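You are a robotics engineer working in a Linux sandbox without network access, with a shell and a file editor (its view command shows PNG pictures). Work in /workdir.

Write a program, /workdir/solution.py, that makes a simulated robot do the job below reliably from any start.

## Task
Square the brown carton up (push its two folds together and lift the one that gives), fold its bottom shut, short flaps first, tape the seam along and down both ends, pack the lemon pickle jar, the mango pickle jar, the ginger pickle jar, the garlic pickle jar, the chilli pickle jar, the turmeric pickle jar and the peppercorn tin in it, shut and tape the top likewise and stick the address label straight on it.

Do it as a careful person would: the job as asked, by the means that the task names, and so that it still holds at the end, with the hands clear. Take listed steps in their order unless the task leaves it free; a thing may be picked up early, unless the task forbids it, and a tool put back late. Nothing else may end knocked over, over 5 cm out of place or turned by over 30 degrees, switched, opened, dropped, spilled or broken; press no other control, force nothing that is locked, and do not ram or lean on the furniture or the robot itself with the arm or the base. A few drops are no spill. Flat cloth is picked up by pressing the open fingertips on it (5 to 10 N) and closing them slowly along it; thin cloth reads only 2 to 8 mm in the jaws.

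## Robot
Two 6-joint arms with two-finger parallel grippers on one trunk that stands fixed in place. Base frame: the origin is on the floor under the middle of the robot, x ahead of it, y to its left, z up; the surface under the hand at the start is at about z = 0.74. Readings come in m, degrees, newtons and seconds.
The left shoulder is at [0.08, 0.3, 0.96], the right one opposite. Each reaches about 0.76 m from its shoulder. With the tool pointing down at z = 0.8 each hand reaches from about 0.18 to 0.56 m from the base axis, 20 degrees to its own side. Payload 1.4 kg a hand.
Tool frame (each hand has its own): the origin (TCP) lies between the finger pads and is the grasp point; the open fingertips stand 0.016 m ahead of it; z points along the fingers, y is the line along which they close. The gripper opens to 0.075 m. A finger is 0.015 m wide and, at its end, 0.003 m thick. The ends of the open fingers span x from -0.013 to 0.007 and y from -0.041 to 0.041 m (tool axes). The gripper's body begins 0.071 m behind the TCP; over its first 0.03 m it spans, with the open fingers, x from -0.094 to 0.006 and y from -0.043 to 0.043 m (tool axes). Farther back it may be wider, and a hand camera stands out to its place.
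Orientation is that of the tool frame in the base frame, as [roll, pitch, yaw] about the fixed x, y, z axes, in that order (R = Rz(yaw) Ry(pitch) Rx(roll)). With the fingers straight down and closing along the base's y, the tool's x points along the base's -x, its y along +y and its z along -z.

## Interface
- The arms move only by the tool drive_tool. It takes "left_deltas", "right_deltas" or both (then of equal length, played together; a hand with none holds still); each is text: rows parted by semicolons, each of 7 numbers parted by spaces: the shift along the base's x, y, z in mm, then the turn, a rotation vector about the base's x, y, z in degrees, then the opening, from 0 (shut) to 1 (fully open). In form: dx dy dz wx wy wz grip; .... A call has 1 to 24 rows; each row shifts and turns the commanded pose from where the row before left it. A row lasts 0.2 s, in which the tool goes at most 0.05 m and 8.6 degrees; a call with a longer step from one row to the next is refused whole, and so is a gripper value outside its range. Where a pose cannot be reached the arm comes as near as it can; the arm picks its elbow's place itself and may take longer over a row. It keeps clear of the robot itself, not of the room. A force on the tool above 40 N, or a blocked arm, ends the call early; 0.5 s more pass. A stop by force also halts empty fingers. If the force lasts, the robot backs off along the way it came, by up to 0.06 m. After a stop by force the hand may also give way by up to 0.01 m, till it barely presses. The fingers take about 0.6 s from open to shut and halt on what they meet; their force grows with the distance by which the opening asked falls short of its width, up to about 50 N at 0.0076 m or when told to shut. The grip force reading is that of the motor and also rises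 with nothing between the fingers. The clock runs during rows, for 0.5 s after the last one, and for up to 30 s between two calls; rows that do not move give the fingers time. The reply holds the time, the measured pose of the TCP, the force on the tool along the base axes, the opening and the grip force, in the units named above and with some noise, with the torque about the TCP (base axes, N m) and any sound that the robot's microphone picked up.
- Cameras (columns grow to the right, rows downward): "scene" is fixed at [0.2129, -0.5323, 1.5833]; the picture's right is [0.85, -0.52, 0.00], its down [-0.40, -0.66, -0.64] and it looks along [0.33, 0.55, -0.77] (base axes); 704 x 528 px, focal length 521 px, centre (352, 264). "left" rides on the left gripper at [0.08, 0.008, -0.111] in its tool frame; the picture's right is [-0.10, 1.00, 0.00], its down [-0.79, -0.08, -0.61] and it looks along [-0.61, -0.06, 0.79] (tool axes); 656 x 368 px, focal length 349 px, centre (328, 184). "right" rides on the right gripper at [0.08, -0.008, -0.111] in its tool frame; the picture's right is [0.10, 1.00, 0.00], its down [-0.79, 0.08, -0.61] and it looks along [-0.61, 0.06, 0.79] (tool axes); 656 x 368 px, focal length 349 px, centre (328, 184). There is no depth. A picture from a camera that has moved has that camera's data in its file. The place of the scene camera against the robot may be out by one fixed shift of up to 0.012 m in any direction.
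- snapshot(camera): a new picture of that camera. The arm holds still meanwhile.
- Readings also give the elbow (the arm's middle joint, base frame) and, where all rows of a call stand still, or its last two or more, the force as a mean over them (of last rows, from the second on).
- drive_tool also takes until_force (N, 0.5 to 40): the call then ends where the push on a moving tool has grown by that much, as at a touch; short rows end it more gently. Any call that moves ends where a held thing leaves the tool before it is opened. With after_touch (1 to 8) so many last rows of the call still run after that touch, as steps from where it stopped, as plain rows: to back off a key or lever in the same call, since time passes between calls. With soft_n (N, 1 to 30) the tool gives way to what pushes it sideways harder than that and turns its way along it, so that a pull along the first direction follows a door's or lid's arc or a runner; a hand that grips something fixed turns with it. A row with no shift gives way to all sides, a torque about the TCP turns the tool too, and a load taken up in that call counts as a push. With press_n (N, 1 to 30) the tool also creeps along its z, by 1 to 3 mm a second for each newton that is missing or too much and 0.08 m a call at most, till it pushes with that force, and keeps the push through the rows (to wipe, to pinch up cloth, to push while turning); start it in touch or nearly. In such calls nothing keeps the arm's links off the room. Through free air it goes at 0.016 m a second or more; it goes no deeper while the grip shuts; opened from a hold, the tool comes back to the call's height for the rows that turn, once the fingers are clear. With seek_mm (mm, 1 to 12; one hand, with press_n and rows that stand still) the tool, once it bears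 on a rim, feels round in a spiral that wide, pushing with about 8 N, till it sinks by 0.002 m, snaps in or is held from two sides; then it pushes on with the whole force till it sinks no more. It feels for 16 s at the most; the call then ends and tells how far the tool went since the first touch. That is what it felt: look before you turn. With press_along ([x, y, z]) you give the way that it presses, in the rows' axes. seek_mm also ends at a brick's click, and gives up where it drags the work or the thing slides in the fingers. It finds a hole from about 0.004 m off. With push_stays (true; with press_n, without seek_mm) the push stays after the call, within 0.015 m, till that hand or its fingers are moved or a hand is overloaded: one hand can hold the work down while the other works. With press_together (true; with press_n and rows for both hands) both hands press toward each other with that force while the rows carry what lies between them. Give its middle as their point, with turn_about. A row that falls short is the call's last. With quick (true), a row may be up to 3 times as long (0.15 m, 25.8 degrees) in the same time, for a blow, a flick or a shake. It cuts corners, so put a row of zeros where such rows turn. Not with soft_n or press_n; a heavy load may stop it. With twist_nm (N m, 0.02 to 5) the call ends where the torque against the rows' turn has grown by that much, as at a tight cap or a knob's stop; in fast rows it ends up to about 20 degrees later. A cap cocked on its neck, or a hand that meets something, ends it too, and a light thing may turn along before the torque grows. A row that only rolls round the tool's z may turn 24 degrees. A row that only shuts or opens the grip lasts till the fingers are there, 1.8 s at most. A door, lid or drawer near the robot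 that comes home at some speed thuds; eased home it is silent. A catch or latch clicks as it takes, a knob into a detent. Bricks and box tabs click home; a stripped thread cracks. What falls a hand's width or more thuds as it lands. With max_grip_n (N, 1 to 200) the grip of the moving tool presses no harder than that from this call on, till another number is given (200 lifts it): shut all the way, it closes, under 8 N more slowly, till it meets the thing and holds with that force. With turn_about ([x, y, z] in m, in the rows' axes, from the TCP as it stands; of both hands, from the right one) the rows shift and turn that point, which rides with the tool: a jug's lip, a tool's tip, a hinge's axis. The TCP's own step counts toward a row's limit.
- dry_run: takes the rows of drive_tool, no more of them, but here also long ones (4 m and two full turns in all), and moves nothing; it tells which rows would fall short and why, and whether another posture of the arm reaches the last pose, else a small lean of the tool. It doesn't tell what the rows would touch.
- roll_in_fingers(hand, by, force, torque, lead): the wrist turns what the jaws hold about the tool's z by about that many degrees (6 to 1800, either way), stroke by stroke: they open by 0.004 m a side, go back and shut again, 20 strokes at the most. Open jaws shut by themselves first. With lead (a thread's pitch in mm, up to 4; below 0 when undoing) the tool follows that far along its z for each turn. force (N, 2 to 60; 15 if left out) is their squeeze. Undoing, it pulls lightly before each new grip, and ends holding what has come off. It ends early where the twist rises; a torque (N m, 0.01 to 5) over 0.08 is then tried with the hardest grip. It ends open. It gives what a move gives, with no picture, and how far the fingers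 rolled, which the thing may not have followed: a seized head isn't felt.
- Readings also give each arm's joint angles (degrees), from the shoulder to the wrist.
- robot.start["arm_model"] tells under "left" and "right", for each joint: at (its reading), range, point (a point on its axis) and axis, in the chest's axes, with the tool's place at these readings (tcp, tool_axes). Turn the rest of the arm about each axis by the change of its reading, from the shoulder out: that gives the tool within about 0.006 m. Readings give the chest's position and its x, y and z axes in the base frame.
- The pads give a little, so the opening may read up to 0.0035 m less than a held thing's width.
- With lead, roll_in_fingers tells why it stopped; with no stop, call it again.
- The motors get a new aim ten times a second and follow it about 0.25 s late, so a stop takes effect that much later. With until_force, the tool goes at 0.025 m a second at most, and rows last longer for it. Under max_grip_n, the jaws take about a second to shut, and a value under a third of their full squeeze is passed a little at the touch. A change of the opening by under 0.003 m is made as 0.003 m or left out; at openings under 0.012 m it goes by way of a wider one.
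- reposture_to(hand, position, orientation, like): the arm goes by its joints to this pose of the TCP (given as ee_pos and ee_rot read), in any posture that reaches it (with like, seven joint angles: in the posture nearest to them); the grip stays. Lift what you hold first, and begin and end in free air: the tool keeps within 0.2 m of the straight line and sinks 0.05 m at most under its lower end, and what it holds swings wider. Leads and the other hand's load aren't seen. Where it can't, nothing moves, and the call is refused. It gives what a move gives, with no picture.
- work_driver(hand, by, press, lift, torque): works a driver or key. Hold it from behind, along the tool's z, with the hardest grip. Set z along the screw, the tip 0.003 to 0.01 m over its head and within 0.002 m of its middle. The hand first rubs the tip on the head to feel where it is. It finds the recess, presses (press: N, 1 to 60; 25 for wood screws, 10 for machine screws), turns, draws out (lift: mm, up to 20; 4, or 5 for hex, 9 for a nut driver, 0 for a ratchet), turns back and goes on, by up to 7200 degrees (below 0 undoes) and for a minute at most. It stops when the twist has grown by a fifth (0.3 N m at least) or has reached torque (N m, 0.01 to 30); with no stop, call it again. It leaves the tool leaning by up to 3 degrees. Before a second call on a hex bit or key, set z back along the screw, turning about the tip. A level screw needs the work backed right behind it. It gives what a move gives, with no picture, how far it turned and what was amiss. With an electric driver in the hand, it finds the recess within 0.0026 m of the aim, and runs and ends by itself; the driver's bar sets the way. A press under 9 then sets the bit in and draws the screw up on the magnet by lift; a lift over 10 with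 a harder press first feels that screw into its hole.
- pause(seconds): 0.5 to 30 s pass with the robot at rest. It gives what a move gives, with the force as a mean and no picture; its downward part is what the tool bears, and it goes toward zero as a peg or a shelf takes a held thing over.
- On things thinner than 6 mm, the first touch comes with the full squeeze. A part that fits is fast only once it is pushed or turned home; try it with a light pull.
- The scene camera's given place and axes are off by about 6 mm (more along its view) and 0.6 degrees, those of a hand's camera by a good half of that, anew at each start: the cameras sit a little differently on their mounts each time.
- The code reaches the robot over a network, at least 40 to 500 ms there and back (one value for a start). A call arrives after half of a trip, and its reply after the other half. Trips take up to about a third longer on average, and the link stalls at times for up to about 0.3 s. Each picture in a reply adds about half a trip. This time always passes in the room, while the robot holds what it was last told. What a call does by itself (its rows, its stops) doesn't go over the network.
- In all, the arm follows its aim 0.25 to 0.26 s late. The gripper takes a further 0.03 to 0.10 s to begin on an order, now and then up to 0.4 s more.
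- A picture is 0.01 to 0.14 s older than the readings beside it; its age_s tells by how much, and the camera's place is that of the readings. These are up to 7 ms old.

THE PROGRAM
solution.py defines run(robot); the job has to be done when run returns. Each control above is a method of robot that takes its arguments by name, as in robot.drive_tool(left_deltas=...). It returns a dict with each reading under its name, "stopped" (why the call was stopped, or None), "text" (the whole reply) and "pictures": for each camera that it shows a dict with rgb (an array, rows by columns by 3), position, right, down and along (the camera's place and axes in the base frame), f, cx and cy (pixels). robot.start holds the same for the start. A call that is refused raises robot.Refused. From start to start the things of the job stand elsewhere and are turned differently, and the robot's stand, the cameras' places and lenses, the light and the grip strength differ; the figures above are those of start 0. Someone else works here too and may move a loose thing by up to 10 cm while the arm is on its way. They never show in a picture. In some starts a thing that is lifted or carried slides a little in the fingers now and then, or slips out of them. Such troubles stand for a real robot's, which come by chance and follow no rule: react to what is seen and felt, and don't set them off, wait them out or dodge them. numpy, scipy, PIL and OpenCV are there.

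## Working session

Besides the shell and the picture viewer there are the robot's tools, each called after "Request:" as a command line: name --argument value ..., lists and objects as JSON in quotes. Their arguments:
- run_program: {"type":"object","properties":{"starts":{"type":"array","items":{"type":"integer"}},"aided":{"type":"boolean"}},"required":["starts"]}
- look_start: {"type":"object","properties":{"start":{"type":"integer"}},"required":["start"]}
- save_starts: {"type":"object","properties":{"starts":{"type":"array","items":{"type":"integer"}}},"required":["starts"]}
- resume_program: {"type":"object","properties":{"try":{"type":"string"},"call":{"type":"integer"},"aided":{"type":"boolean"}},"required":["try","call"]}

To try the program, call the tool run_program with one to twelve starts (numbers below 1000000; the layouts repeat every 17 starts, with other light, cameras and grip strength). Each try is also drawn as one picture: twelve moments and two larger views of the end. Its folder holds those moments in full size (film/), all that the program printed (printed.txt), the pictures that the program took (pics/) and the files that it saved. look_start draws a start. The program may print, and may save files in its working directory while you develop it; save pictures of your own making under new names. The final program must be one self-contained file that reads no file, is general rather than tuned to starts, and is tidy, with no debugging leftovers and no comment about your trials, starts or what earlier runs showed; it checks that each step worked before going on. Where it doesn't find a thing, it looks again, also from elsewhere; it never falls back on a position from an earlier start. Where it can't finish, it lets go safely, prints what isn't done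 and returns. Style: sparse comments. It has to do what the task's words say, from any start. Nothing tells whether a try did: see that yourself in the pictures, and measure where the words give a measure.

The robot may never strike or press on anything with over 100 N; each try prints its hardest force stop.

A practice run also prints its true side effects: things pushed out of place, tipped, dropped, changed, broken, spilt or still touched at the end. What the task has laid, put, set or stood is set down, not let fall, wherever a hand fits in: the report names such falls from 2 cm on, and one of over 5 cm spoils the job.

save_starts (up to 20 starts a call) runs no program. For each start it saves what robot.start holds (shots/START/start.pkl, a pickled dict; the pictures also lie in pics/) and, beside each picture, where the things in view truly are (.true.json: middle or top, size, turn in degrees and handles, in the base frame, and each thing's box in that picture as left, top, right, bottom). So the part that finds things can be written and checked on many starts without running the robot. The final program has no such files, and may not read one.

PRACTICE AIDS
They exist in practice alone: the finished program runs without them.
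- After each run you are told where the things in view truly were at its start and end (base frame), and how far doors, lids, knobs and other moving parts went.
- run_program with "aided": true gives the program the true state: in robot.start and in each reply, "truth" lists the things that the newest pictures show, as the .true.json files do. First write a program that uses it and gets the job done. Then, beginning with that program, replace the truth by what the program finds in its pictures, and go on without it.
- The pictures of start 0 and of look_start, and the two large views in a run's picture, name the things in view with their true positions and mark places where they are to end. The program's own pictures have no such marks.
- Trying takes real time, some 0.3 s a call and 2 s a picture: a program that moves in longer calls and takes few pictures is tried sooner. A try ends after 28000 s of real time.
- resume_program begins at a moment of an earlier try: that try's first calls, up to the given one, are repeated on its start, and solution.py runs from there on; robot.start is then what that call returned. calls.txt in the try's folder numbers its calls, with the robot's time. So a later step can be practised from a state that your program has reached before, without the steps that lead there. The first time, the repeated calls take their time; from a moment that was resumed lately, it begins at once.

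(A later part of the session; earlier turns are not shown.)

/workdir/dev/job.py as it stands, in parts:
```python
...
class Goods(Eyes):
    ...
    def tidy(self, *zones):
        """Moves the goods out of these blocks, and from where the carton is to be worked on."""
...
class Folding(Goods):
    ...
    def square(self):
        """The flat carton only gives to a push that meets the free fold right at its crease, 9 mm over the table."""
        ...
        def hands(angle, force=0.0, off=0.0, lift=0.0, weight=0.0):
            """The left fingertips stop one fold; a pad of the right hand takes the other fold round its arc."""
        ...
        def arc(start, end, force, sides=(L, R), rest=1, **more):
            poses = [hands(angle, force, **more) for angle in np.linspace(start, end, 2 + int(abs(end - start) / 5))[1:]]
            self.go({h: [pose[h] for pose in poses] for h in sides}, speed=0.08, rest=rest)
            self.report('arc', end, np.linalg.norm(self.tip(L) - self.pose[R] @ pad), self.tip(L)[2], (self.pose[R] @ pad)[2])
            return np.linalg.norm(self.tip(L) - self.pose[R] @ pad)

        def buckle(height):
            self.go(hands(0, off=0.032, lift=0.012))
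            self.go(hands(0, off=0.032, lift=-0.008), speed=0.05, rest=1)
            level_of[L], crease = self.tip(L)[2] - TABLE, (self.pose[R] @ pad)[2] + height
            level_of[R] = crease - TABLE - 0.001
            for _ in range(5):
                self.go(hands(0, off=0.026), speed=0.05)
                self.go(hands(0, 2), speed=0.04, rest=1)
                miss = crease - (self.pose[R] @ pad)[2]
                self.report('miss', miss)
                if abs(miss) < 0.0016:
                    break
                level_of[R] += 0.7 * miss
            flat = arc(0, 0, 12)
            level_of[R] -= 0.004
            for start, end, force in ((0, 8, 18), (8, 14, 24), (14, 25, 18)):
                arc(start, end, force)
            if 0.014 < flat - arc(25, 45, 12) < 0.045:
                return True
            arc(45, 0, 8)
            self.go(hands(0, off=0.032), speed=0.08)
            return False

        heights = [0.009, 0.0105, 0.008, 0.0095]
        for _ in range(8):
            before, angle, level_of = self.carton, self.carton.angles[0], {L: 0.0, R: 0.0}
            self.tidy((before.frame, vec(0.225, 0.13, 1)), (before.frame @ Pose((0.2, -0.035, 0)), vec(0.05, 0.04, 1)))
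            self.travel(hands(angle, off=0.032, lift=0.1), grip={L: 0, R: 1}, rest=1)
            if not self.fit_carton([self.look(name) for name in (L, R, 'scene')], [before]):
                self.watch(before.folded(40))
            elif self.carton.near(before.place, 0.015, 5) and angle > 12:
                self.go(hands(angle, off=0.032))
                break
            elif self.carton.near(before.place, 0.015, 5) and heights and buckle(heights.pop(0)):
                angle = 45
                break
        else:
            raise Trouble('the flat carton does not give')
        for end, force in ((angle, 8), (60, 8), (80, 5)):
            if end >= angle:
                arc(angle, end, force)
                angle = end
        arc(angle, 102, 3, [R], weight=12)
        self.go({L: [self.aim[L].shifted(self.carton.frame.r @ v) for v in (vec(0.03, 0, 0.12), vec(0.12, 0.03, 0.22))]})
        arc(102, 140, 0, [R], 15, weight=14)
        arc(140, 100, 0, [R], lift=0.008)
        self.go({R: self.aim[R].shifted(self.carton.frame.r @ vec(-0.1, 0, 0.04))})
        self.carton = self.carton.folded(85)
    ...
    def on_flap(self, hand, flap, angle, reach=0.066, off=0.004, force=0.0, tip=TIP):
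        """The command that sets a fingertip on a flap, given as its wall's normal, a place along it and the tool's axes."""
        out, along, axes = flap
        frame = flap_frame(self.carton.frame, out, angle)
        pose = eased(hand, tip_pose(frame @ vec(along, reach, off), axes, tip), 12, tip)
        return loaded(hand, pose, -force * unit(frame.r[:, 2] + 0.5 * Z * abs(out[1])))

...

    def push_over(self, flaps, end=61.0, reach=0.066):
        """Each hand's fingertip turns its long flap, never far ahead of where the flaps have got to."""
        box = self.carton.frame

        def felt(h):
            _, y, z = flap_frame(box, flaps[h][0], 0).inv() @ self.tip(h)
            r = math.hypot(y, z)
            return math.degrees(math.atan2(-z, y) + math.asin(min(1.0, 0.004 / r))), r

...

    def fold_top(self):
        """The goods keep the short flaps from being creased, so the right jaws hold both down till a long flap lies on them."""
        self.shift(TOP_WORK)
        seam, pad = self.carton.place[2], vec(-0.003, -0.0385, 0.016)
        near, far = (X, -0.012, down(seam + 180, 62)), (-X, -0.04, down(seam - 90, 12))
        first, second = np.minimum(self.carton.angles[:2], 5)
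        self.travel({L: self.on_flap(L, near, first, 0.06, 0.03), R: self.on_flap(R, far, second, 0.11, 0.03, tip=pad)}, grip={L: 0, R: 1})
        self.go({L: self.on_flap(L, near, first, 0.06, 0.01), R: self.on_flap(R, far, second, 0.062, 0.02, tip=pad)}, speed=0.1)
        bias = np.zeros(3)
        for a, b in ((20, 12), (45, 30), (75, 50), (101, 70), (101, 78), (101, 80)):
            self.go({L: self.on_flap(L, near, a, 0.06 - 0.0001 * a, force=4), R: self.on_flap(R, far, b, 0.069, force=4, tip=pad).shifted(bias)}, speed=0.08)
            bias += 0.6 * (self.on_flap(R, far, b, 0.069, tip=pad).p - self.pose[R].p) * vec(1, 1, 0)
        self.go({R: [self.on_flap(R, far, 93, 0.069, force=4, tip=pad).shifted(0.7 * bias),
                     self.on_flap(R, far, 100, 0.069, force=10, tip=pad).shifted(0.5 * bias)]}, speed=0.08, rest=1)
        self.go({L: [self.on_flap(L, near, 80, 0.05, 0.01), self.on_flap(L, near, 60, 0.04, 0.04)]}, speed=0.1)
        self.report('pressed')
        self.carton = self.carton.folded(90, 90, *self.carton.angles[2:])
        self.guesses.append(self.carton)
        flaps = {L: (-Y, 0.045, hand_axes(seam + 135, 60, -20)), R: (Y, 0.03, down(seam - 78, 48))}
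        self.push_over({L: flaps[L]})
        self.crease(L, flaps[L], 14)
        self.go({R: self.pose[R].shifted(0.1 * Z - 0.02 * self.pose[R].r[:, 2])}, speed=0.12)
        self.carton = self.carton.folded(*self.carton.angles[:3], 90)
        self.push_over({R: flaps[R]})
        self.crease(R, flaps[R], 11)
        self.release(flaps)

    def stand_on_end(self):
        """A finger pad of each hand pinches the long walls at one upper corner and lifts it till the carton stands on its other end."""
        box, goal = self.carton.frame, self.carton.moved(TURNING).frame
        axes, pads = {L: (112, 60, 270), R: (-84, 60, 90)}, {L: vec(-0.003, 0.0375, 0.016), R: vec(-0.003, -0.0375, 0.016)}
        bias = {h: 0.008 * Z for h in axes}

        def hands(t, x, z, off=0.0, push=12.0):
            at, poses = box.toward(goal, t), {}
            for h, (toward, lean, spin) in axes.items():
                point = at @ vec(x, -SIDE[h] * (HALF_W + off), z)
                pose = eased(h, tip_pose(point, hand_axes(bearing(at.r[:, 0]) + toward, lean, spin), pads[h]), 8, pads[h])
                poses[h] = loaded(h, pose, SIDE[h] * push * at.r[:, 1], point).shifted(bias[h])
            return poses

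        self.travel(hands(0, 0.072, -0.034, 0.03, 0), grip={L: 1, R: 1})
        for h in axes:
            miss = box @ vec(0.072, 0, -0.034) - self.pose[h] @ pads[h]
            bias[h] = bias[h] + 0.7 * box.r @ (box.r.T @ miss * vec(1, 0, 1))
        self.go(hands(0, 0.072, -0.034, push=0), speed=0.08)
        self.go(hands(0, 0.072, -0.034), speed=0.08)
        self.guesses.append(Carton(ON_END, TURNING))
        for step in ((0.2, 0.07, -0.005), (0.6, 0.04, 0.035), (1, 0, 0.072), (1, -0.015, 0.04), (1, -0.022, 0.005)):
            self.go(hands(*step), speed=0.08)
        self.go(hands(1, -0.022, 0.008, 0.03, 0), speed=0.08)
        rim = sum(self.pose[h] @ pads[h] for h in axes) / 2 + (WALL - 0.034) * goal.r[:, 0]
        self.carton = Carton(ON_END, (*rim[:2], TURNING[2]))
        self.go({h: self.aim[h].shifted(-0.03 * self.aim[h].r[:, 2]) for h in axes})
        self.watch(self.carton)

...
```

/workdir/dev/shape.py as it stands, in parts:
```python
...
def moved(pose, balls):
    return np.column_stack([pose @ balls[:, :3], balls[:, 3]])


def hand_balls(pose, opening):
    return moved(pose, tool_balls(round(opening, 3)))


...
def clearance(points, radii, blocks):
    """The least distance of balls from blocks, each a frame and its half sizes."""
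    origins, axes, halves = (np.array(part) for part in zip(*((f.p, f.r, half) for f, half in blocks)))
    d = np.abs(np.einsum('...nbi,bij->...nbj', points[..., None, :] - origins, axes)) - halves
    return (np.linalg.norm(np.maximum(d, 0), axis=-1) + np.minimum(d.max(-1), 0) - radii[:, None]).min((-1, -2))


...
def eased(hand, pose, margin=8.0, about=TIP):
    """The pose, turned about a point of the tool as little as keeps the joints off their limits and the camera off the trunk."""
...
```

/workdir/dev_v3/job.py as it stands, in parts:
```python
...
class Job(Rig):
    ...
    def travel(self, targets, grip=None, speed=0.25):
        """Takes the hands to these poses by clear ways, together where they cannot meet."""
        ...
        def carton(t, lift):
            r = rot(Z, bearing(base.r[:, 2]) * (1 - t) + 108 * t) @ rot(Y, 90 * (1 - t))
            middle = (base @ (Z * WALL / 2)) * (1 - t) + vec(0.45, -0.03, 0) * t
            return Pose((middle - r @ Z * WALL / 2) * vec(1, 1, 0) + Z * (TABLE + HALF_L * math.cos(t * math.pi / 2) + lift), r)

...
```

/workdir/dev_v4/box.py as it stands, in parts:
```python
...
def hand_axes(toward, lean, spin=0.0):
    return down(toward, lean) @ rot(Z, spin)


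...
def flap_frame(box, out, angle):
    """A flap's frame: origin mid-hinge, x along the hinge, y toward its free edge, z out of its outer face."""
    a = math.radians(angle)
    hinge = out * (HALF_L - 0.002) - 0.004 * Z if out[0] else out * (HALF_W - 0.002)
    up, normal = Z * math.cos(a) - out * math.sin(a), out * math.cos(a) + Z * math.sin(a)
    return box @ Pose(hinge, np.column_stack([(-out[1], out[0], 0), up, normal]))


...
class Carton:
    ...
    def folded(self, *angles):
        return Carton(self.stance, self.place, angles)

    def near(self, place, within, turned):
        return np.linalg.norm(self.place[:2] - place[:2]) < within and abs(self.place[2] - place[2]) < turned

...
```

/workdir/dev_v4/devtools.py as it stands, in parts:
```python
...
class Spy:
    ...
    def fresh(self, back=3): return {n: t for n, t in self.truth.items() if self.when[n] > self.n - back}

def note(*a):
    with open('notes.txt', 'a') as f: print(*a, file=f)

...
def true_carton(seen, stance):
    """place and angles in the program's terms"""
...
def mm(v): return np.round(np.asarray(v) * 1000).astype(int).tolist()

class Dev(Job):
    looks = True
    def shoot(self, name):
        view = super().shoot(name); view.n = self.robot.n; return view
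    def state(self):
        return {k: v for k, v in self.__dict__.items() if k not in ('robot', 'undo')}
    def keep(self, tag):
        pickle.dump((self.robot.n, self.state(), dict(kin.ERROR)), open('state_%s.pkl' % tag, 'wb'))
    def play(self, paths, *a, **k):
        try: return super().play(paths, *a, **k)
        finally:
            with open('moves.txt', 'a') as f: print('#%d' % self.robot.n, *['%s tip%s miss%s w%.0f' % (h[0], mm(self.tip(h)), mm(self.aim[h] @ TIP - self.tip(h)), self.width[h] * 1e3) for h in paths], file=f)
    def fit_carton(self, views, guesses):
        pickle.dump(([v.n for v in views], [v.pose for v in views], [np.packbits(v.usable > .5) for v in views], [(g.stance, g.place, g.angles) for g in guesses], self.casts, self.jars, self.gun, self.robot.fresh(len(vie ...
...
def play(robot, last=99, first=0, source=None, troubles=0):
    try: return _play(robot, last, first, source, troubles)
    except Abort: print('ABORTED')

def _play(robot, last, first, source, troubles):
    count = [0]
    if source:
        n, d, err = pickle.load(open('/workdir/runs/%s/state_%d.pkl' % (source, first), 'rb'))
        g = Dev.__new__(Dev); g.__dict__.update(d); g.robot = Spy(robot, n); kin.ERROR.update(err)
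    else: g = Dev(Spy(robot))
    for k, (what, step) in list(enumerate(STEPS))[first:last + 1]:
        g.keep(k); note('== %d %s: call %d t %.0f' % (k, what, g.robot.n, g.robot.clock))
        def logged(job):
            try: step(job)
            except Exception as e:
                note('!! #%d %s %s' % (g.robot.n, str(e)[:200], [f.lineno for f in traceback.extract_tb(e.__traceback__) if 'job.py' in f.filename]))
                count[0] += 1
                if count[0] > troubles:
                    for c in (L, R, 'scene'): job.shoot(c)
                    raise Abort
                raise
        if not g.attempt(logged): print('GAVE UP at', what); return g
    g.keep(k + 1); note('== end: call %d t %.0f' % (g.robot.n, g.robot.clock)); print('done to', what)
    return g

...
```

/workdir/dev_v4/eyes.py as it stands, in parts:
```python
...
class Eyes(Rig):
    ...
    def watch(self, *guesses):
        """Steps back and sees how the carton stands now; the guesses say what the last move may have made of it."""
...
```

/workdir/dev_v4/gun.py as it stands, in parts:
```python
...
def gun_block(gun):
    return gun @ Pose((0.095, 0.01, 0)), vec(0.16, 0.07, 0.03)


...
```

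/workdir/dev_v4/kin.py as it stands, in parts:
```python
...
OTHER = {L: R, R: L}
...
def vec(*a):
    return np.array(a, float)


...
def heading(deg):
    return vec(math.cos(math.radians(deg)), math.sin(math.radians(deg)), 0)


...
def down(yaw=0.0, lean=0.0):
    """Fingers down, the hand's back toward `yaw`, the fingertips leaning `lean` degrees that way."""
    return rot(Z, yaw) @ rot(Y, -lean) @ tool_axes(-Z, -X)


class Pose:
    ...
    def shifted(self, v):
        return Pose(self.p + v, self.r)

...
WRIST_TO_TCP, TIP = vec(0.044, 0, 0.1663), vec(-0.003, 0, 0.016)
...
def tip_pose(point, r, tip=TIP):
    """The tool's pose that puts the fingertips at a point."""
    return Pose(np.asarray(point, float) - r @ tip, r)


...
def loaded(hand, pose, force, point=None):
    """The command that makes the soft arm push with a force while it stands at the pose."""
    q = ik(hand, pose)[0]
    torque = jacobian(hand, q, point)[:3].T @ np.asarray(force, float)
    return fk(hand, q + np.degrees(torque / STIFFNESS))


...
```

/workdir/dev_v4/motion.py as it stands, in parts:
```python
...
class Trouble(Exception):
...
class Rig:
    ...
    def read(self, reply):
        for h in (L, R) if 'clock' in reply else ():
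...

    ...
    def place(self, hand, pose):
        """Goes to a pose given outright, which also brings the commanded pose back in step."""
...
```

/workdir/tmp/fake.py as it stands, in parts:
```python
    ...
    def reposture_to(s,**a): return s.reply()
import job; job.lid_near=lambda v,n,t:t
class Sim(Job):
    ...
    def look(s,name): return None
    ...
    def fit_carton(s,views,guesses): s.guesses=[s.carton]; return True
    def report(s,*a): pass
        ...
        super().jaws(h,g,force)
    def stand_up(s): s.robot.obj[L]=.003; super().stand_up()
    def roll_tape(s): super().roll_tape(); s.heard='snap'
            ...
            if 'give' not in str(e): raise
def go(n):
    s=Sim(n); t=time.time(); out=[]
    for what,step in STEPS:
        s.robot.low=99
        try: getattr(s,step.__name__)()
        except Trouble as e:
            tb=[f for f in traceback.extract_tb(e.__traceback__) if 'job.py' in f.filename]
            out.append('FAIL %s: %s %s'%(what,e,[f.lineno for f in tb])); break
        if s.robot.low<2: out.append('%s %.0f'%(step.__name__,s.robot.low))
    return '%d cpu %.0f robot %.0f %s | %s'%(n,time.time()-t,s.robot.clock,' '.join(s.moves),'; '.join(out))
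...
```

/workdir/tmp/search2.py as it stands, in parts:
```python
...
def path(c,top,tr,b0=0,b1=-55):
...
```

View /workdir/shots/12/pics/000_scene.png

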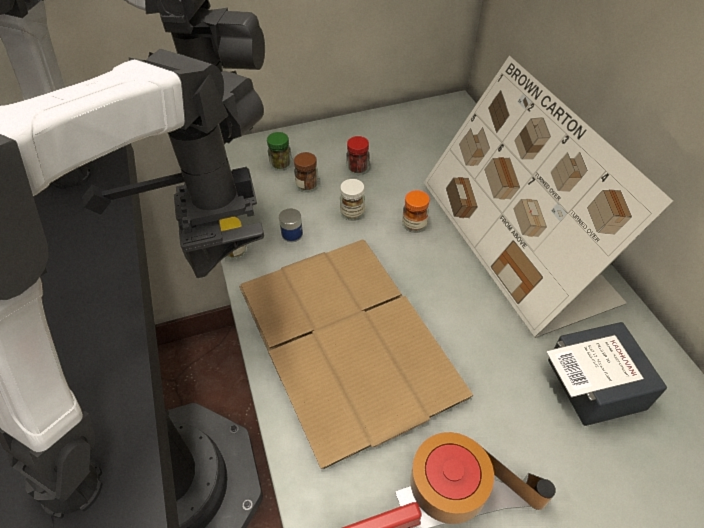

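```bash
cd /workdir; cat > tmp/ed.py <<'E'
def sub(f,a,b):
    f='/workdir/dev/'+f; s=open(f).read(); assert s.count(a)==1,(f,a,s.count(a)); open(f,'w').write(s.replace(a,b))
def between(f,a,b,new):
    f='/workdir/dev/'+f; s=open(f).read(); assert s.count(a)==1,(f,a,s.count(a)); i=s.index(a); j=s.index(b,i); open(f,'w').write(s[:i]+new+s[j:])
E
cd tmp; python - <<'E'
from ed import *
between('job.py','        def buckle(height):','        for end, force in ((angle, 8)','''        def buckle(height):
            self.go(hands(0, off=0.032, lift=0.014))
            self.go(hands(0, off=0.032, lift=-0.008), speed=0.022, rest=1)
            level_of[L], crease = self.tip(L)[2] - TABLE, min(TABLE + 0.005, (self.pose[R] @ pad)[2]) + height
            level_of[R] = crease - TABLE - 0.001
            for _ in range(5):
                self.go(hands(0, off=0.026), speed=0.05)
                self.go(hands(0, 2), speed=0.04, rest=1)
                miss = crease - (self.pose[R] @ pad)[2]
                self.report('miss', miss, crease)
                if abs(miss) < 0.0016:
                    break
                level_of[R] += 0.7 * miss
            level_of[R] -= 0.002
            if arc(0, 0, 8) > 0.365 and min(arc(0, 8, 18), arc(8, 14, 24), arc(14, 25, 18)) > 0.345:
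                if 0.328 < arc(25, 45, 12) < 0.358:
                    return True
            self.go({h: self.pose[h] for h in (L, R)}, speed=0.08)
            self.go({R: [self.pose[R].shifted(-0.01 * self.carton.frame.r[:, 0] - (self.pose[R] @ pad - TABLE - 0.025) * Z), hands(0, off=0.032, lift=0.025)[R]]}, speed=0.08)
            return False

        def drag(way):
            """Slides the flat carton away from the tape gun under the right pad."""
            steps = ((0, 0, 0.03, 0), (0, 0, 0.012, 5), (4, way, 0.012, 6), (0, way, 0.04, 0))
            self.travel({R: hands(0, off=-0.17, lift=0.05)[R]}, grip={R: 1})
            self.go({R: [hands(0, force, -0.17 - gone, lift, weight)[R] for force, gone, lift, weight in steps]}, speed=0.04)
            self.carton = self.carton.moved(self.carton.place + way * heading(self.carton.place[2]))

        heights = [0.0085, 0.007, 0.01, 0.0085]
        for _ in range(8):
            frame, angle, level_of = self.carton.frame, self.carton.angles[0], {L: 0.0, R: 0.0}
            self.tidy((frame, vec(0.225, 0.13, 1)), (frame @ Pose((0.2, -0.035, 0)), vec(0.05, 0.04, 1)))
            balls = hand_balls(hands(angle, off=0.032)[R], 0.075)
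            room = clearance(balls[:, :3], balls[:, 3], [gun_block(self.gun)])
            if room < 0.008 and angle < 12:
                drag(0.02 - room)
                continue
            before = self.carton
            self.travel(hands(angle, off=0.032, lift=0.1), grip={L: 0, R: 1}, rest=1)
            if not self.fit_carton([self.look(name) for name in (L, R, 'scene')], [before]):
                self.watch(before.folded(40))
            elif self.carton.near(before.place, 0.015, 5) and angle >= 12:
                self.go(hands(angle, off=0.032))
                arc(angle, angle, 8)
                break
            elif self.carton.near(before.place, 0.015, 5) and heights and buckle(heights.pop(0)):
                angle = 45
                break
        else:
            raise Trouble('the flat carton does not give')
''')
sub('job.py','''((angle, 8), (60, 8), (80, 5)):
            if end >= angle:''','''((60, 8), (80, 5)):
            if end > angle:''')
E
sed -i 's/^import job; job.lid_near=lambda v,n,t:t/import job; job.lid_near=lambda v,n,t:t; _loaded=job.loaded/' fake.py
python - <<'E'
s=open('/workdir/tmp/fake.py').read()
s=s.replace("    def stand_up(s):","""    def square(s):
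        job.loaded=lambda h,p,f,point=None: (_loaded(h,p,f), p)[1]
        d=np.linalg.norm
        class N:
            def __getattr__(s_,k): return getattr(np,k)
        try:
            s.sq=True; super().square()
        finally: job.loaded=_loaded; s.sq=False
    sq=False
    def tip(s,h): return super().tip(h)-(0.006*s.carton.frame.r[:,0] if s.sq else 0)
    def stand_up(s):""")
open('/workdir/tmp/fake.py','w').write(s)
E
cd ..; OMP_NUM_THREADS=1 timeout 550 python tmp/fake.py 2>&1 | tail -20 | cut -c1-220; tail -22 runs/087_start16/moves.txt
```

```text
0 cpu 5 robot 812 ch36 le0 le35 ma36 ma0 gi0 ga0 ch0 tu0 pe0 | 
1 cpu 5 robot 854 pe36 ch36 le0 gi0 le35 ma0 gi0 ga0 ch0 tu26 tu0 pe0 | 
2 cpu 5 robot 842 pe0 gi0 ch0 le0 le35 ma0 gi0 ga0 ch0 tu0 pe0 | 
3 cpu 6 robot 886 le54 gi0 ma0 le46 le35 ma0 gi0 ga0 ch26 ch0 tu0 pe36 pe0 | 
4 cpu 4 robot 827 ch0 gi0 ma0 le35 ma0 gi0 ga0 ch0 tu0 pe0 | 
5 cpu 5 robot 839 ch0 le0 ma0 le35 ma0 gi0 ga36 ga0 ch0 tu0 pe36 pe0 | 
6 cpu 5 robot 876 tu26 ch0 ma0 ch0 le35 ma0 gi26 gi0 ga0 ch0 tu0 pe36 pe0 | 
7 cpu 5 robot 861 pe36 ch36 tu0 le0 ga0 ma0 le35 ma0 gi0 ga0 ch0 tu0 pe0 | 
8 cpu 8 robot 836 gi36 ga0 ma0 ch0 le35 ma0 gi0 ga0 ch0 tu0 pe0 | 
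9 cpu 6 robot 922 ch46 ma26 gi0 tu0 le0 Rpe36 pe14 le26 le35 ma0 gi0 ga0 ch0 tu0 pe0 | 
10 cpu 7 robot 882 tu26 le0 ga0 ma0 le35 ma0 gi0 ga0 ch26 ch0 tu0 pe46 pe0 | 
11 cpu 5 robot 890 ch46 ga26 pe0 le0 le0 le35 ma0 gi0 ga0 ch46 ch0 tu36 tu0 pe0 | 
12 cpu 5 robot 898 tu46 ga26 pe0 le0 gi0 le35 ma0 gi0 ga0 ch26 ch0 tu46 tu0 pe0 | 
13 cpu 8 robot 941 ch36 gi0 le0 gi26 le35 ma14 ma0 gi26 gi0 ga26 ga0 ch0 tu36 tu0 pe46 pe0 | 
14 cpu 8 robot 856 pe36 le0 gi0 tu0 le35 ma0 gi0 ga14 ga0 ch0 tu0 pe0 | 
15 cpu 7 robot 858 pe46 gi0 le0 le35 ma0 gi0 ga0 ch36 ch0 tu26 tu0 pe0 | 
16 cpu 5 robot 884 pe54 ch0 tu0 ch0 le35 ma36 ma0 gi36 gi0 ga0 ch0 tu0 pe0 | 
#117 r tip[395, -388, 763] miss[14, -1, 12] w22
#118 r tip[421, -437, 764] miss[9, 2, 11] w22
#119 r tip[426, -438, 747] miss[5, 2, 3] w22
#120 r tip[426, -437, 747] miss[5, 2, 3] w53
#121 r tip[431, -438, 829] miss[0, 3, -4] w53
#124 l tip[363, 62, 1011] miss[-1, -4, 1] w0 r tip[525, -156, 1012] miss[-2, 0, 1] w0
#125 l tip[396, 20, 861] miss[-22, 24, -7] w0 r tip[499, -134, 861] miss[12, -17, 2] w0
#126 l tip[405, -3, 971] miss[23, -27, 12] w0 r tip[475, -91, 979] miss[-21, 24, 4] w0
#127 l tip[263, 292, 1092] miss[-1, 5, -2] w0 r tip[409, -391, 1088] miss[1, -1, 3] w0
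#131 l tip[517, 24, 987] miss[-1, 1, -1] w0 r tip[352, -101, 986] miss[-1, -1, 1] w0
#132 l tip[501, 16, 978] miss[-2, -4, 5] w0 r tip[364, -91, 980] miss[2, 1, 3] w0
#133 l tip[482, -3, 982] miss[-35, -22, 9] w0 r tip[382, -80, 994] miss[14, 10, 12] w0
#134 l tip[476, -12, 976] miss[-42, -16, -13] w0 r tip[395, -70, 979] miss[11, 7, 3] w0
#135 l tip[470, -16, 973] miss[-47, -15, -27] w0 r tip[406, -62, 959] miss[5, 4, -4] w0
#136 l tip[461, -24, 967] miss[-45, -8, -34] w0 r tip[406, -61, 948] miss[0, 0, -12] w0
#137 l tip[455, -30, 955] miss[-41, 1, -40] w0 r tip[410, -58, 934] miss[0, 0, -7] w0
#138 r tip[424, -50, 920] miss[-38, -25, -50] w0
#139 r tip[410, -56, 946] miss[-2, -3, -3] w0
#140 l tip[430, -4, 858] miss[2, 2, 4] w0
#141 l tip[447, -23, 934] miss[-1, 2, 3] w0
#142 l tip[490, 4, 1005] miss[1, 1, 2] w0 r tip[375, -83, 1005] miss[1, 0, 3] w0
#143 l tip[264, 296, 1089] miss[-1, 2, 2] w0 r tip[410, -391, 1088] miss[0, -1, 2] w0
```

```bash
cd /workdir/tmp; python - <<'E'
from ed import *
sub('devtools.py',"""            with open('moves.txt', 'a') as f: print('#%d' % self.robot.n, *['%s tip%s miss%s w%.0f' % (h[0], mm(self.tip(h)), mm(self.aim[h] @ TIP - self.tip(h)), self.width[h] * 1e3) for h in paths], file=f)
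""","""            F = self.robot.last; line = ['#%d' % self.robot.n] + ['%s tip%s miss%s F%s w%.0f' % (h[0], mm(self.tip(h)), mm(self.aim[h] @ TIP - self.tip(h)), mm(vec(*F[h + '_wrist_force']) / 1000), self.width[h] * 1e3) for h in paths]
            if TRACE and getattr(self, 'step', None) in TRACE:
                for c in CAMS: self.shoot(c)
                T = self.robot.fresh(len(CAMS)); t = true_carton(T, self.carton.stance); c = T.get('brown carton')
                if t is not None: line.append('| moved %s %.0f %s tilt %s' % (mm(t[:2] - self.carton.place[:2]), t[2] - self.carton.place[2], np.round(t[3:]), c and c['tilt']))
            with open('moves.txt', 'a') as f: print(*line, file=f)
""")
sub('devtools.py','class Dev(Job):','TRACE, CAMS = [], ["scene"]\n\nclass Dev(Job):')
sub('devtools.py',"        g.keep(k); note(","        g.step = k; g.keep(k); note(")
E
cd ..; cat > solution.py <<'E'
import sys; sys.path.insert(0,'/workdir/dev')
from devtools import *
TRACE.append(5)
def run(robot): play(robot,5,5,'087_start16')
E
```

```text
(no output)
```

Request:
resume_program --try "087_start16" --call 130 --aided true

```text
start 16: the program ran to its end; ended at 205 s after 34 calls; force stops 0; side effects: none; picture: runs/088_start16/film.png
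truly, at the start (base frame, m): brown carton middle [0.485, 0.03, 0.742], turned -90.0 degrees; lemon pickle jar middle [0.614, 0.384, 0.775], turned -97.0 degrees; brown carton inside top [0.443, 0.03, 0.823], turned -90.0 degrees; mango pickle jar middle [0.659, 0.267, 0.775], turned -32.0 degrees; ginger pickle jar middle [0.664, 0.148, 0.775], turned 95.0 degrees; garlic pickle jar middle [0.4, 0.392, 0.775], turned -12.0 degrees; chilli pickle jar middle [0.47, 0.221, 0.775], turned 180.0 degrees; turmeric pickle jar middle [0.373, 0.186, 0.775], turned 87.0 degrees; peppercorn tin middle [0.652, -0.042, 0.766], turned -121.0 degrees; address label middle [0.7, -0.31, 0.815], turned -90.0 degrees; brown carton front bottom flap middle [0.396, 0.03, 0.742], turned to 0.0 degrees (shut 90.0, open 0.0); brown carton back bottom flap middle [0.396, -0.13, 0.751], turned to 0.0 degrees (shut 90.0, open 0.0); brown carton left bottom flap middle [0.4, 0.06, 0.748], turned to 0.0 degrees (shut 90.0, open 0.0); brown carton right bottom flap middle [0.4, -0.16, 0.745], turned to -0.0 degrees (shut 90.0, open 0.0); brown carton back wall middle [0.485, -0.13, 0.751], turned to 178.0 degrees (shut 90.0, open 0.0); brown carton left wall middle [0.485, 0.06, 0.748], turned to 2.0 degrees (shut 90.0, open 0.0)
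truly, at the end (base frame, m): brown carton middle [0.314, -0.168, 0.869], turned -44.0 degrees; lemon pickle jar middle [0.614, 0.384, 0.775], turned -97.0 degrees; brown carton inside top [0.371, -0.11, 0.911], turned -44.0 degrees; mango pickle jar middle [0.659, 0.267, 0.775], turned -32.0 degrees; ginger pickle jar middle [0.664, 0.148, 0.775], turned 95.0 degrees; garlic pickle jar middle [0.4, 0.392, 0.775], turned -12.0 degrees; chilli pickle jar middle [0.475, 0.418, 0.775], turned 176.0 degrees; turmeric pickle jar middle [0.435, 0.299, 0.775], turned 106.0 degrees; peppercorn tin middle [0.509, 0.355, 0.766], turned -67.0 degrees; address label middle [0.7, -0.31, 0.815], turned -90.0 degrees; brown carton front bottom flap middle [0.333, -0.148, 0.946], turned to 43.3 degrees (shut 90.0, open 0.0); brown carton right bottom flap middle [0.424, -0.16, 0.912], turned to 91.4 degrees (shut 90.0, open 0.0); brown carton right wall middle [0.453, -0.189, 0.869], turned to 88.5 degrees (shut 90.0, open 0.0); red tape gun middle [0.453, -0.365, 0.769], turned 57.0 degrees; brown carton back bottom flap middle [0.428, -0.057, 0.958], turned to 6.7 degrees (shut 90.0, open 0.0); brown carton right top flap middle [0.453, -0.189, 0.784], turned to 0.0 degrees (shut 90.0, open 0.0)
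truly, parts that move: brown carton front bottom flap turns from 90 (shut) to 0 (open) degrees: 0 at the start, -0.7 to 84.4 on the way, 43.3 at the end; brown carton back bottom flap turns from 90 (shut) to 0 (open) degrees: 0 at the start, -12.9 to 22.3 on the way, 6.7 at the end; brown carton left bottom flap turns from 90 (shut) to 0 (open) degrees: 0 at the start, -0.1 to 166.3 on the way, 91.3 at the end; brown carton right bottom flap turns from 90 (shut) to 0 (open) degrees: -0 at the start, -0 to 167.7 on the way, 91.4 at the end; brown carton back wall turns from 90 (shut) to 0 (open) degrees: 178 at the start, 45 to 178 on the way, 91.5 at the end; brown carton left wall turns from 90 (shut) to 0 (open) degrees: 2 at the start, 2 to 135.1 on the way, 88.5 at the end; brown carton right wall turns from 90 (shut) to 0 (open) degrees: 2 at the start, 2 to 135.1 on the way, 88.5 at the end; brown carton right top flap turns from 90 (shut) to 0 (open) degrees: -0 at the start, -0 to -0 on the way, 0 at the end
ABORTED
```

```bash
cd /workdir; cat runs/088_start16/moves.txt | cut -c1-200; cd tmp; python w.py 088_start16 3 0.7 132 134 136 138 140 142
```

```text
#131 l tip[517, 24, 990] miss[-1, 1, -4] F[1, -1, 2] w0 r tip[352, -100, 985] miss[-1, -2, 2] F[2, 0, 2] w0 | moved [1, -1] 0 [91. 92. -1. -1.] tilt 90
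#133 l tip[501, 16, 975] miss[-2, -4, 5] F[5, -1, 0] w0 r tip[365, -91, 981] miss[2, 1, 3] F[-4, -3, -1] w0 | moved [1, -1] 0 [91. 92.  2. -0.] tilt 90
#135 l tip[481, -3, 981] miss[-33, -22, 9] F[11, 1, 1] w0 r tip[377, -82, 991] miss[17, 11, 14] F[-6, -5, 0] w0 | moved [-5, -7] -0 [91. 92. 22. 13.] tilt 87
#137 l tip[478, -10, 974] miss[-42, -16, -11] F[8, 3, 4] w0 r tip[393, -72, 981] miss[13, 8, 6] F[-6, -4, 1] w0 | moved [-8, -12] -1 [91. 92. 39. 16.] tilt 89
#139 l tip[473, -14, 971] miss[-47, -16, -22] F[8, 4, 5] w0 r tip[404, -64, 964] miss[7, 5, -2] F[-4, -4, 4] w0 | moved [-10, -14] -1 [91. 92. 57. 20.] tilt 89
#141 l tip[466, -20, 969] miss[-48, -13, -31] F[8, 4, 5] w0 r tip[403, -63, 946] miss[4, 2, -5] F[0, -1, 5] w0 | moved [-17, -19] -1 [91. 92. 73. 21.] tilt 89
#143 l tip[466, -23, 961] miss[-55, -9, -38] F[8, 5, 6] w0 r tip[405, -62, 933] miss[4, 3, -3] F[-5, -4, 2] w0 | moved [-19, -20] -1 [91. 92. 84. 22.] tilt 89
#145 l tip[432, -35, 938] miss[-27, 3, -23] F[0, -1, 2] w0 r tip[413, -57, 921] miss[-1, 1, -7] F[-1, -1, 2] w0 | moved [-67, -55] 7 [91. 91. 44.  8.] tilt 90
#147 r tip[391, -73, 873] miss[-5, -1, -3] F[1, 1, 4] w0 | moved [-74, -57] 8 [94. 91. 48.  7.] tilt 89
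#149 r tip[408, -59, 941] miss[0, 0, 1] F[-1, -1, -2] w0 | moved [-72, -55] 8 [91. 91. 43.  7.] tilt 90
#151 l tip[429, -3, 861] miss[3, 1, 1] F[-1, -1, 2] w0 | moved [-72, -56] 8 [91. 91. 43.  7.] tilt 90
#153 l tip[446, -22, 934] miss[0, 1, 4] F[4, -2, 0] w0 | moved [-73, -56] 8 [91. 91. 43.  7.] tilt 90
#155 l tip[490, 4, 1004] miss[0, 1, 4] F[-8, 2, -3] w0 r tip[375, -83, 1005] miss[1, 0, 3] F[0, 2, -1] w0 | moved [-73, -56] 8 [91. 91. 43.  7.] tilt 90
#157 l tip[262, 297, 1091] miss[1, 1, -1] F[1, 1, 1] w0 r tip[410, -392, 1090] miss[0, 1, 0] F[-2, 2, -1] w0 | moved [-72, -57] 8 [91. 91. 43.  7.] tilt 90
[132, 134, 136, 138, 140, 142]
```

View /workdir/tmp/m.png

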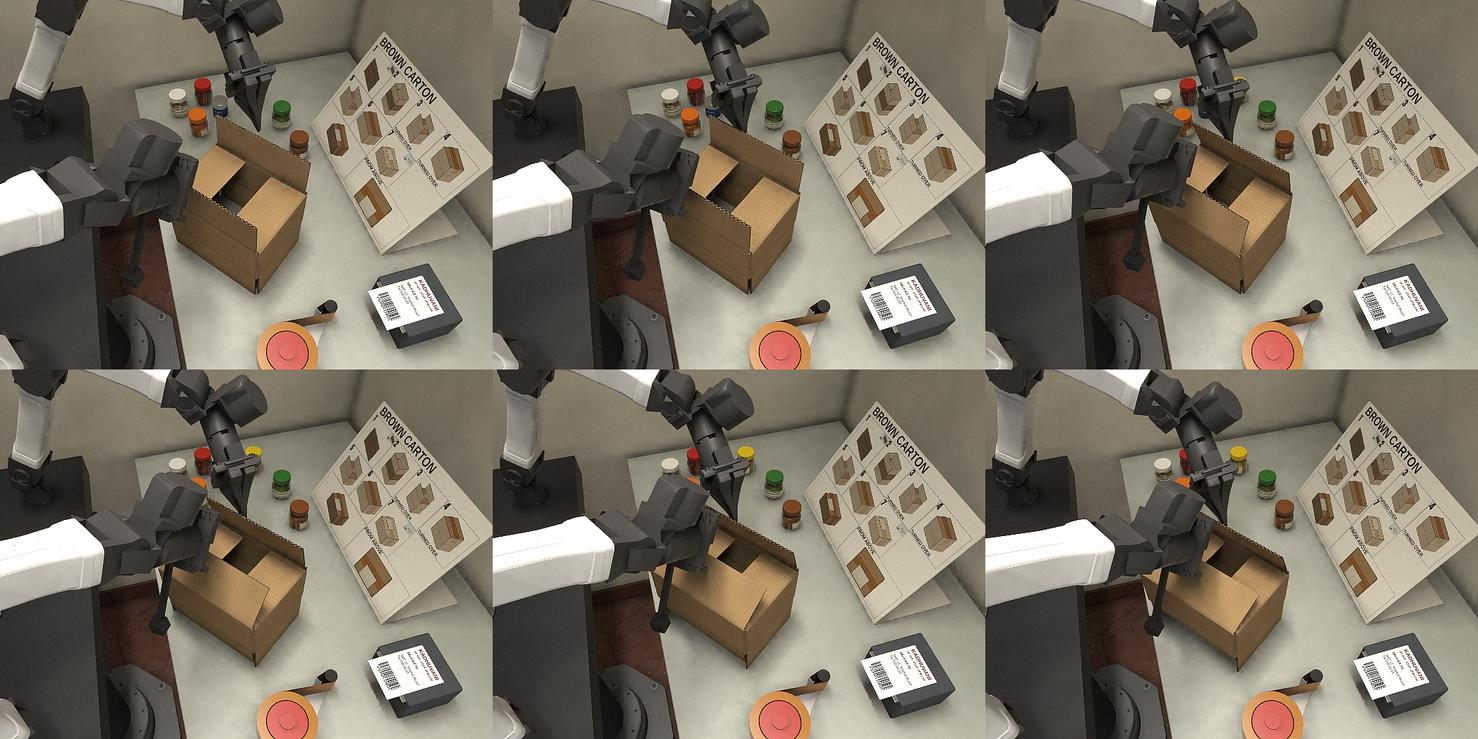

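```bash
cd /workdir/tmp; python - <<'E'
from ed import *
between('job.py','    def push_over(self','    def fold_top(self','''    def push_over(self, hand, flap, crease, wall=None):
        """A fingertip turns a long flap and creases it, while the other hand stays the opposite wall, if that is given."""
        start = min(self.carton.angles[2 if flap[0][1] > 0 else 3], 50)
        steps = [(start, 0.064, 0.022, 0), (start, 0.063, 0.004, 1)]
        steps += [(angle, 0.062, 0.004, min(9.0, 0.5 * (angle - start))) for angle in np.arange(start + 12, 80, 12)] + [(90, 0.056, 0.004, crease)]
        poses = {hand: [self.on_flap(hand, flap, *step) for step in steps]}
        if wall:
            poses[OTHER[hand]] = [self.on_flap(OTHER[hand], wall, 0, -0.012, off, 0.95 * force * math.cos(math.radians(angle))) for angle, _, off, force in steps]
        self.travel({h: path[0] for h, path in poses.items()}, grip={h: 0 for h in poses}, rest=1)
        self.go({h: path[1:] for h, path in poses.items()}, speed=0.06, rest=4)

    def let_up(self, flaps):
        """Lets long flaps come up as far as they will; they then still keep the short ones down."""
        self.go({h: [self.on_flap(h, flap, 58, 0.062, force=1), self.on_flap(h, flap, 40, off=0.01), self.on_flap(h, flap, 10, 0.09, 0.01)]
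                 for h, flap in flaps.items()}, speed=0.1)

    def check_folds(self):
        self.watch(self.carton)
        if min(self.carton.angles[2:]) < 32 or min(self.carton.angles[:2]) < 25:
            raise Trouble('the flaps do not stay folded')

    def fold_long(self):
        seam = self.carton.place[2]
        flaps = {L: (-Y, 0.0, hand_axes(seam + 150, 55)), R: (Y, 0.0, down(seam - 78, 48))}
        for hand, k in ((L, 3), (R, 2)):
            self.push_over(hand, flaps[hand], 11, flaps[OTHER[hand]])
            self.go({OTHER[hand]: self.on_flap(OTHER[hand], flaps[OTHER[hand]], 0, -0.012, 0.03)})
            self.let_up({hand: flaps[hand]})
            self.carton = self.carton.folded(*np.where(np.arange(4) == k, 48, self.carton.angles))
        self.check_folds()

''')
between('job.py','        self.push_over({L: flaps[L]})','    def stand_on_end','''        self.push_over(L, flaps[L], 14)
        self.go({R: self.pose[R].shifted(0.1 * Z - 0.02 * self.pose[R].r[:, 2])}, speed=0.12)
        self.carton = self.carton.folded(*self.carton.angles[:3], 90)
        self.push_over(R, flaps[R], 11)
        self.let_up(flaps)
        self.carton = self.carton.folded(85, 85, 48, 48)
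        self.check_folds()

''')
s=open('fake.py').read(); a=s.index("    def push_over"); b=s.index("def go(n)"); open('fake.py','w').write(s[:a]+s[b:])
E
cd ..; OMP_NUM_THREADS=1 timeout 550 python tmp/fake.py 0 16 2>&1 | tail -20 | cut -c1-220
cat > solution.py <<'E'
import sys; sys.path.insert(0,'/workdir/dev')
from devtools import *
TRACE.append(5)
def run(robot): play(robot,99,5,'087_start16')
E
```

```text
0 cpu 8 robot 811 ch36 le0 le35 ma36 ma0 gi0 ga0 ch0 tu0 pe0 | 
16 cpu 8 robot 883 pe54 ch0 tu0 ch0 le35 ma36 ma0 gi36 gi0 ga0 ch0 tu0 pe0 | 
```

Request:
resume_program --try "087_start16" --call 130 --aided true

```text
start 16: the program ran to its end; ended at 206 s after 24 calls; force stops 0; side effects: none; picture: runs/089_start16/film.png
truly, at the start (base frame, m): brown carton middle [0.485, 0.03, 0.742], turned -90.0 degrees; lemon pickle jar middle [0.614, 0.384, 0.775], turned -97.0 degrees; brown carton inside top [0.443, 0.03, 0.823], turned -90.0 degrees; mango pickle jar middle [0.659, 0.267, 0.775], turned -32.0 degrees; ginger pickle jar middle [0.664, 0.148, 0.775], turned 95.0 degrees; garlic pickle jar middle [0.4, 0.392, 0.775], turned -12.0 degrees; chilli pickle jar middle [0.47, 0.221, 0.775], turned 180.0 degrees; turmeric pickle jar middle [0.373, 0.186, 0.775], turned 87.0 degrees; peppercorn tin middle [0.652, -0.042, 0.766], turned -121.0 degrees; address label middle [0.7, -0.31, 0.815], turned -90.0 degrees; brown carton front bottom flap middle [0.396, 0.03, 0.742], turned to 0.0 degrees (shut 90.0, open 0.0); brown carton back bottom flap middle [0.396, -0.13, 0.751], turned to 0.0 degrees (shut 90.0, open 0.0); brown carton left bottom flap middle [0.4, 0.06, 0.748], turned to 0.0 degrees (shut 90.0, open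 0.0); brown carton right bottom flap middle [0.4, -0.16, 0.745], turned to -0.0 degrees (shut 90.0, open 0.0); brown carton back wall middle [0.485, -0.13, 0.751], turned to 178.0 degrees (shut 90.0, open 0.0); brown carton left wall middle [0.485, 0.06, 0.748], turned to 2.0 degrees (shut 90.0, open 0.0)
truly, at the end (base frame, m): brown carton middle [0.403, -0.088, 0.869], turned -47.0 degrees; lemon pickle jar middle [0.614, 0.384, 0.775], turned -97.0 degrees; brown carton inside top [0.463, -0.032, 0.911], turned -47.0 degrees; mango pickle jar middle [0.659, 0.267, 0.775], turned -32.0 degrees; ginger pickle jar middle [0.664, 0.148, 0.775], turned 95.0 degrees; garlic pickle jar middle [0.4, 0.392, 0.775], turned -12.0 degrees; chilli pickle jar middle [0.475, 0.418, 0.775], turned 176.0 degrees; turmeric pickle jar middle [0.435, 0.299, 0.775], turned 106.0 degrees; peppercorn tin middle [0.509, 0.355, 0.766], turned -67.0 degrees; address label middle [0.7, -0.31, 0.815], turned -90.0 degrees; red tape gun middle [0.453, -0.365, 0.769], turned 57.0 degrees; brown carton front bottom flap middle [0.404, -0.088, 0.957], turned to 1.4 degrees (shut 90.0, open 0.0); brown carton left wall middle [0.389, 0.047, 0.869], turned to 87.6 degrees (shut 90.0, open 0.0); brown carton left bottom flap middle [0.415, 0.016, 0.912], turned to 91.1 degrees (shut 90.0, open 0.0); brown carton right bottom flap middle [0.515, -0.085, 0.912], turned to 91.4 degrees (shut 90.0, open 0.0); brown carton right wall middle [0.542, -0.116, 0.869], turned to 87.6 degrees (shut 90.0, open 0.0)
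truly, parts that move: brown carton front bottom flap turns from 90 (shut) to 0 (open) degrees: 0 at the start, -0.7 to 6.8 on the way, 1.4 at the end; brown carton back bottom flap turns from 90 (shut) to 0 (open) degrees: 0 at the start, -0.7 to 20 on the way, 9.4 at the end; brown carton left bottom flap turns from 90 (shut) to 0 (open) degrees: 0 at the start, 0 to 91.4 on the way, 91.1 at the end; brown carton right bottom flap turns from 90 (shut) to 0 (open) degrees: -0 at the start, -0 to 91.7 on the way, 91.4 at the end; brown carton back wall turns from 90 (shut) to 0 (open) degrees: 178 at the start, 89.6 to 178 on the way, 92.4 at the end; brown carton left wall turns from 90 (shut) to 0 (open) degrees: 2 at the start, 2 to 90.4 on the way, 87.6 at the end; brown carton right wall turns from 90 (shut) to 0 (open) degrees: 90.4 at the start, 87.6 to 90.4 on the way, 87.6 at the end; brown carton front top flap turns from 90 (shut) to 0 (open) degrees: 1.3 at the start, 0 to 6.1 on the way, 0 at the end
ABORTED
```

```bash
cd /workdir; cat runs/089_start16/moves.txt runs/089_start16/notes.txt | cut -c1-200; cd tmp; python w.py 089_start16 3 0.7 132 134 136 138 140 142
```

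```text
#131 l tip[523, 8, 979] miss[3, -1, 1] F[2, 0, 2] w0 r tip[365, -114, 904] miss[1, -2, 1] F[0, -1, 2] w0 | moved [0, -1] 0 [91. 92. -1. -1.] tilt 90
#133 l tip[512, -16, 916] miss[-68, -1, -57] F[4, 4, 8] w0 r tip[371, -112, 898] miss[9, 7, 7] F[-2, -2, 1] w0 | moved [-1, -7] 0 [91. 92.  7. 20.] tilt 90
#135 r tip[356, -126, 898] miss[4, 5, 7] F[1, -1, 2] w0 | moved [-19, -16] 6 [91. 92.  5. 16.] tilt 90
#137 l tip[502, -11, 1004] miss[1, 0, 4] F[-5, 1, -2] w0 | moved [0, -2] 4 [91. 92.  1.  8.] tilt 88
#139 r tip[365, -119, 982] miss[0, 3, -1] F[0, -1, -2] w0 l tip[521, 4, 905] miss[3, 2, 0] F[1, -1, 1] w0 | moved [3, -1] 4 [91. 92.  1.  8.] tilt 90
#141 r tip[407, -86, 908] miss[-9, -3, -39] F[-10, -10, 20] w0 l tip[539, 22, 896] miss[-29, -27, 9] F[5, 4, 0] w0 | moved [30, 25] 3 [91. 91.  5. 14.] tilt 89
#143 l tip[549, 28, 896] miss[-18, -17, 9] F[-5, 4, -1] w0 | moved [38, 31] 2 [91. 91.  3. 12.] tilt 89
#145 r tip[388, -97, 1004] miss[0, -2, 3] F[0, 1, -2] w0 | moved [28, 21] 2 [91. 91.  2.  9.] tilt 90
#147 l tip[263, 298, 1091] miss[0, 0, 0] F[0, 1, 1] w0 r tip[413, -391, 1090] miss[-3, -1, 0] F[-1, 2, -2] w0 | moved [18, 20] 5 [91. 91.  1. nan] tilt 90
== 5 fold the long bottom flaps: call 130 t 178
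#151 carton bottom up [461, -38] [131.  90.  90.   3.   5.] share 0.96 ERR [-2, -3] -1.9 true [91. 91.  1. nan]
!! #151 the flaps do not stay folded [314, 304]
[132, 134, 136, 138, 140, 142]
```

View /workdir/tmp/m.png

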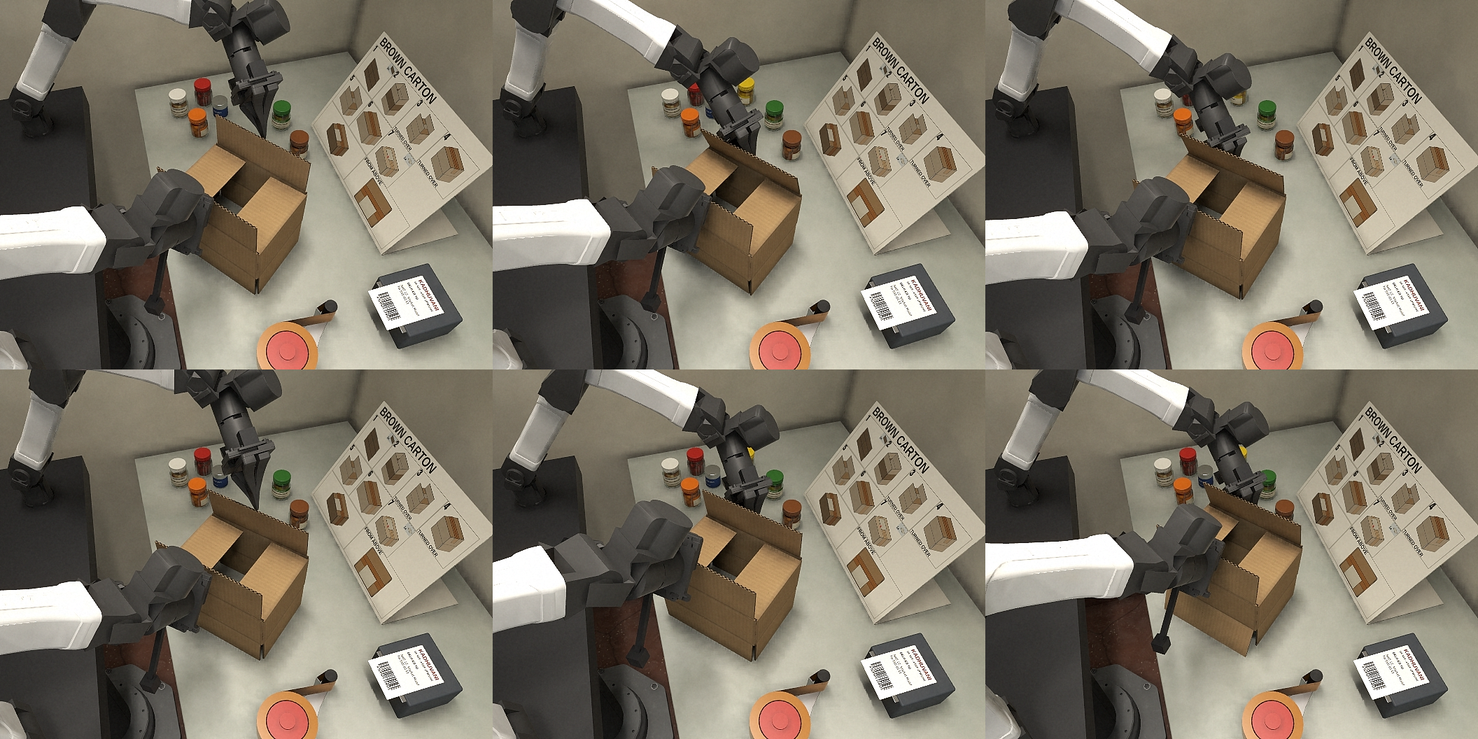

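```bash
cd /workdir/tmp; python - <<'E'
from ed import *
between('job.py','    def push_over(self','    def let_up(self','''    def push_over(self, hand, flap, crease, wall=None):
        """A fingertip turns a long flap, never far ahead of where it has got to, and creases it; the other may stay the opposite wall."""
        (out, along, axes), box, other, reach = flap, self.carton.frame, OTHER[hand], 0.066

        def felt():
            stay = np.clip((box.inv() @ self.tip(other)) @ out + HALF_W + 0.002, -0.04, 0.04) if wall and touching else 0.0
            _, y, z = flap_frame(box @ Pose(stay * out), out, 0).inv() @ self.tip(hand)
            return math.degrees(math.atan2(-z, y) + math.asin(min(1.0, 0.004 / math.hypot(y, z)))), math.hypot(y, z), box @ Pose(stay * out)

        def stayed(pose, force, off=0.002):
            return {hand: pose, other: loaded(other, self.on_flap(other, wall, 0, -0.008, off), force * (box.r @ out))} if wall else {hand: pose}

        start, push, touching = min(self.carton.angles[2 if out[1] > 0 else 3], 50), 0.0, False
        self.travel(stayed(self.on_flap(hand, flap, start, reach, 0.022), 0, 0.022), grip={h: 0 for h in stayed(None, 0)}, rest=1)
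        bias, (angle, r, frame) = (self.aim[hand].p - self.pose[hand].p) * Z, felt()
        for _ in range(18):
            turn = min(16, 64 - angle)
            point = flap_frame(frame, out, angle + turn / 4) @ vec(along, reach, 0.004 - reach * math.radians(0.75 * turn))
            force = max(0.0, np.interp(angle + turn, (0, 12, 90), (0, 8, 6.5)) + push) * -flap_frame(frame, out, angle + turn / 3).r[:, 2]
            self.go(stayed(loaded(hand, eased(hand, tip_pose(point, axes), 14), force).shifted(bias), 0.5 - force @ box.r @ out), speed=0.1)
            aim, touching = angle + turn, True
            angle, r, frame = felt()
            self.report('push', angle, r, push, frame.p - box.p)
            if angle > 54:
                self.go({hand: [self.on_flap(hand, flap, 72, 0.06, force=9), self.on_flap(hand, flap, 90, 0.056, force=crease)],
                         **{h: [self.on_flap(h, wall, 0, -0.008, off) for off in (-0.008, 0.002)] for h in [other] if wall}}, speed=0.06, rest=4)
                return
            push = float(np.clip(push + 0.1 * (aim - angle), -4, 6))
            bias = bias + 0.7 * np.clip(reach - r, -0.01, 0.01) * flap_frame(frame, out, angle).r[:, 1]
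        raise Trouble('a long flap does not give')

''')
E
cd ..; OMP_NUM_THREADS=1 timeout 550 python tmp/fake.py 0 16 2>&1 | tail -20 | cut -c1-220
```

```text
0 cpu 9 robot 816 ch36 le0 le35 ma36 ma0 gi0 ga0 ch0 tu0 pe0 | 
16 cpu 9 robot 888 pe54 ch0 tu0 ch0 le35 ma36 ma0 gi36 gi0 ga0 ch0 tu0 pe0 | 
```

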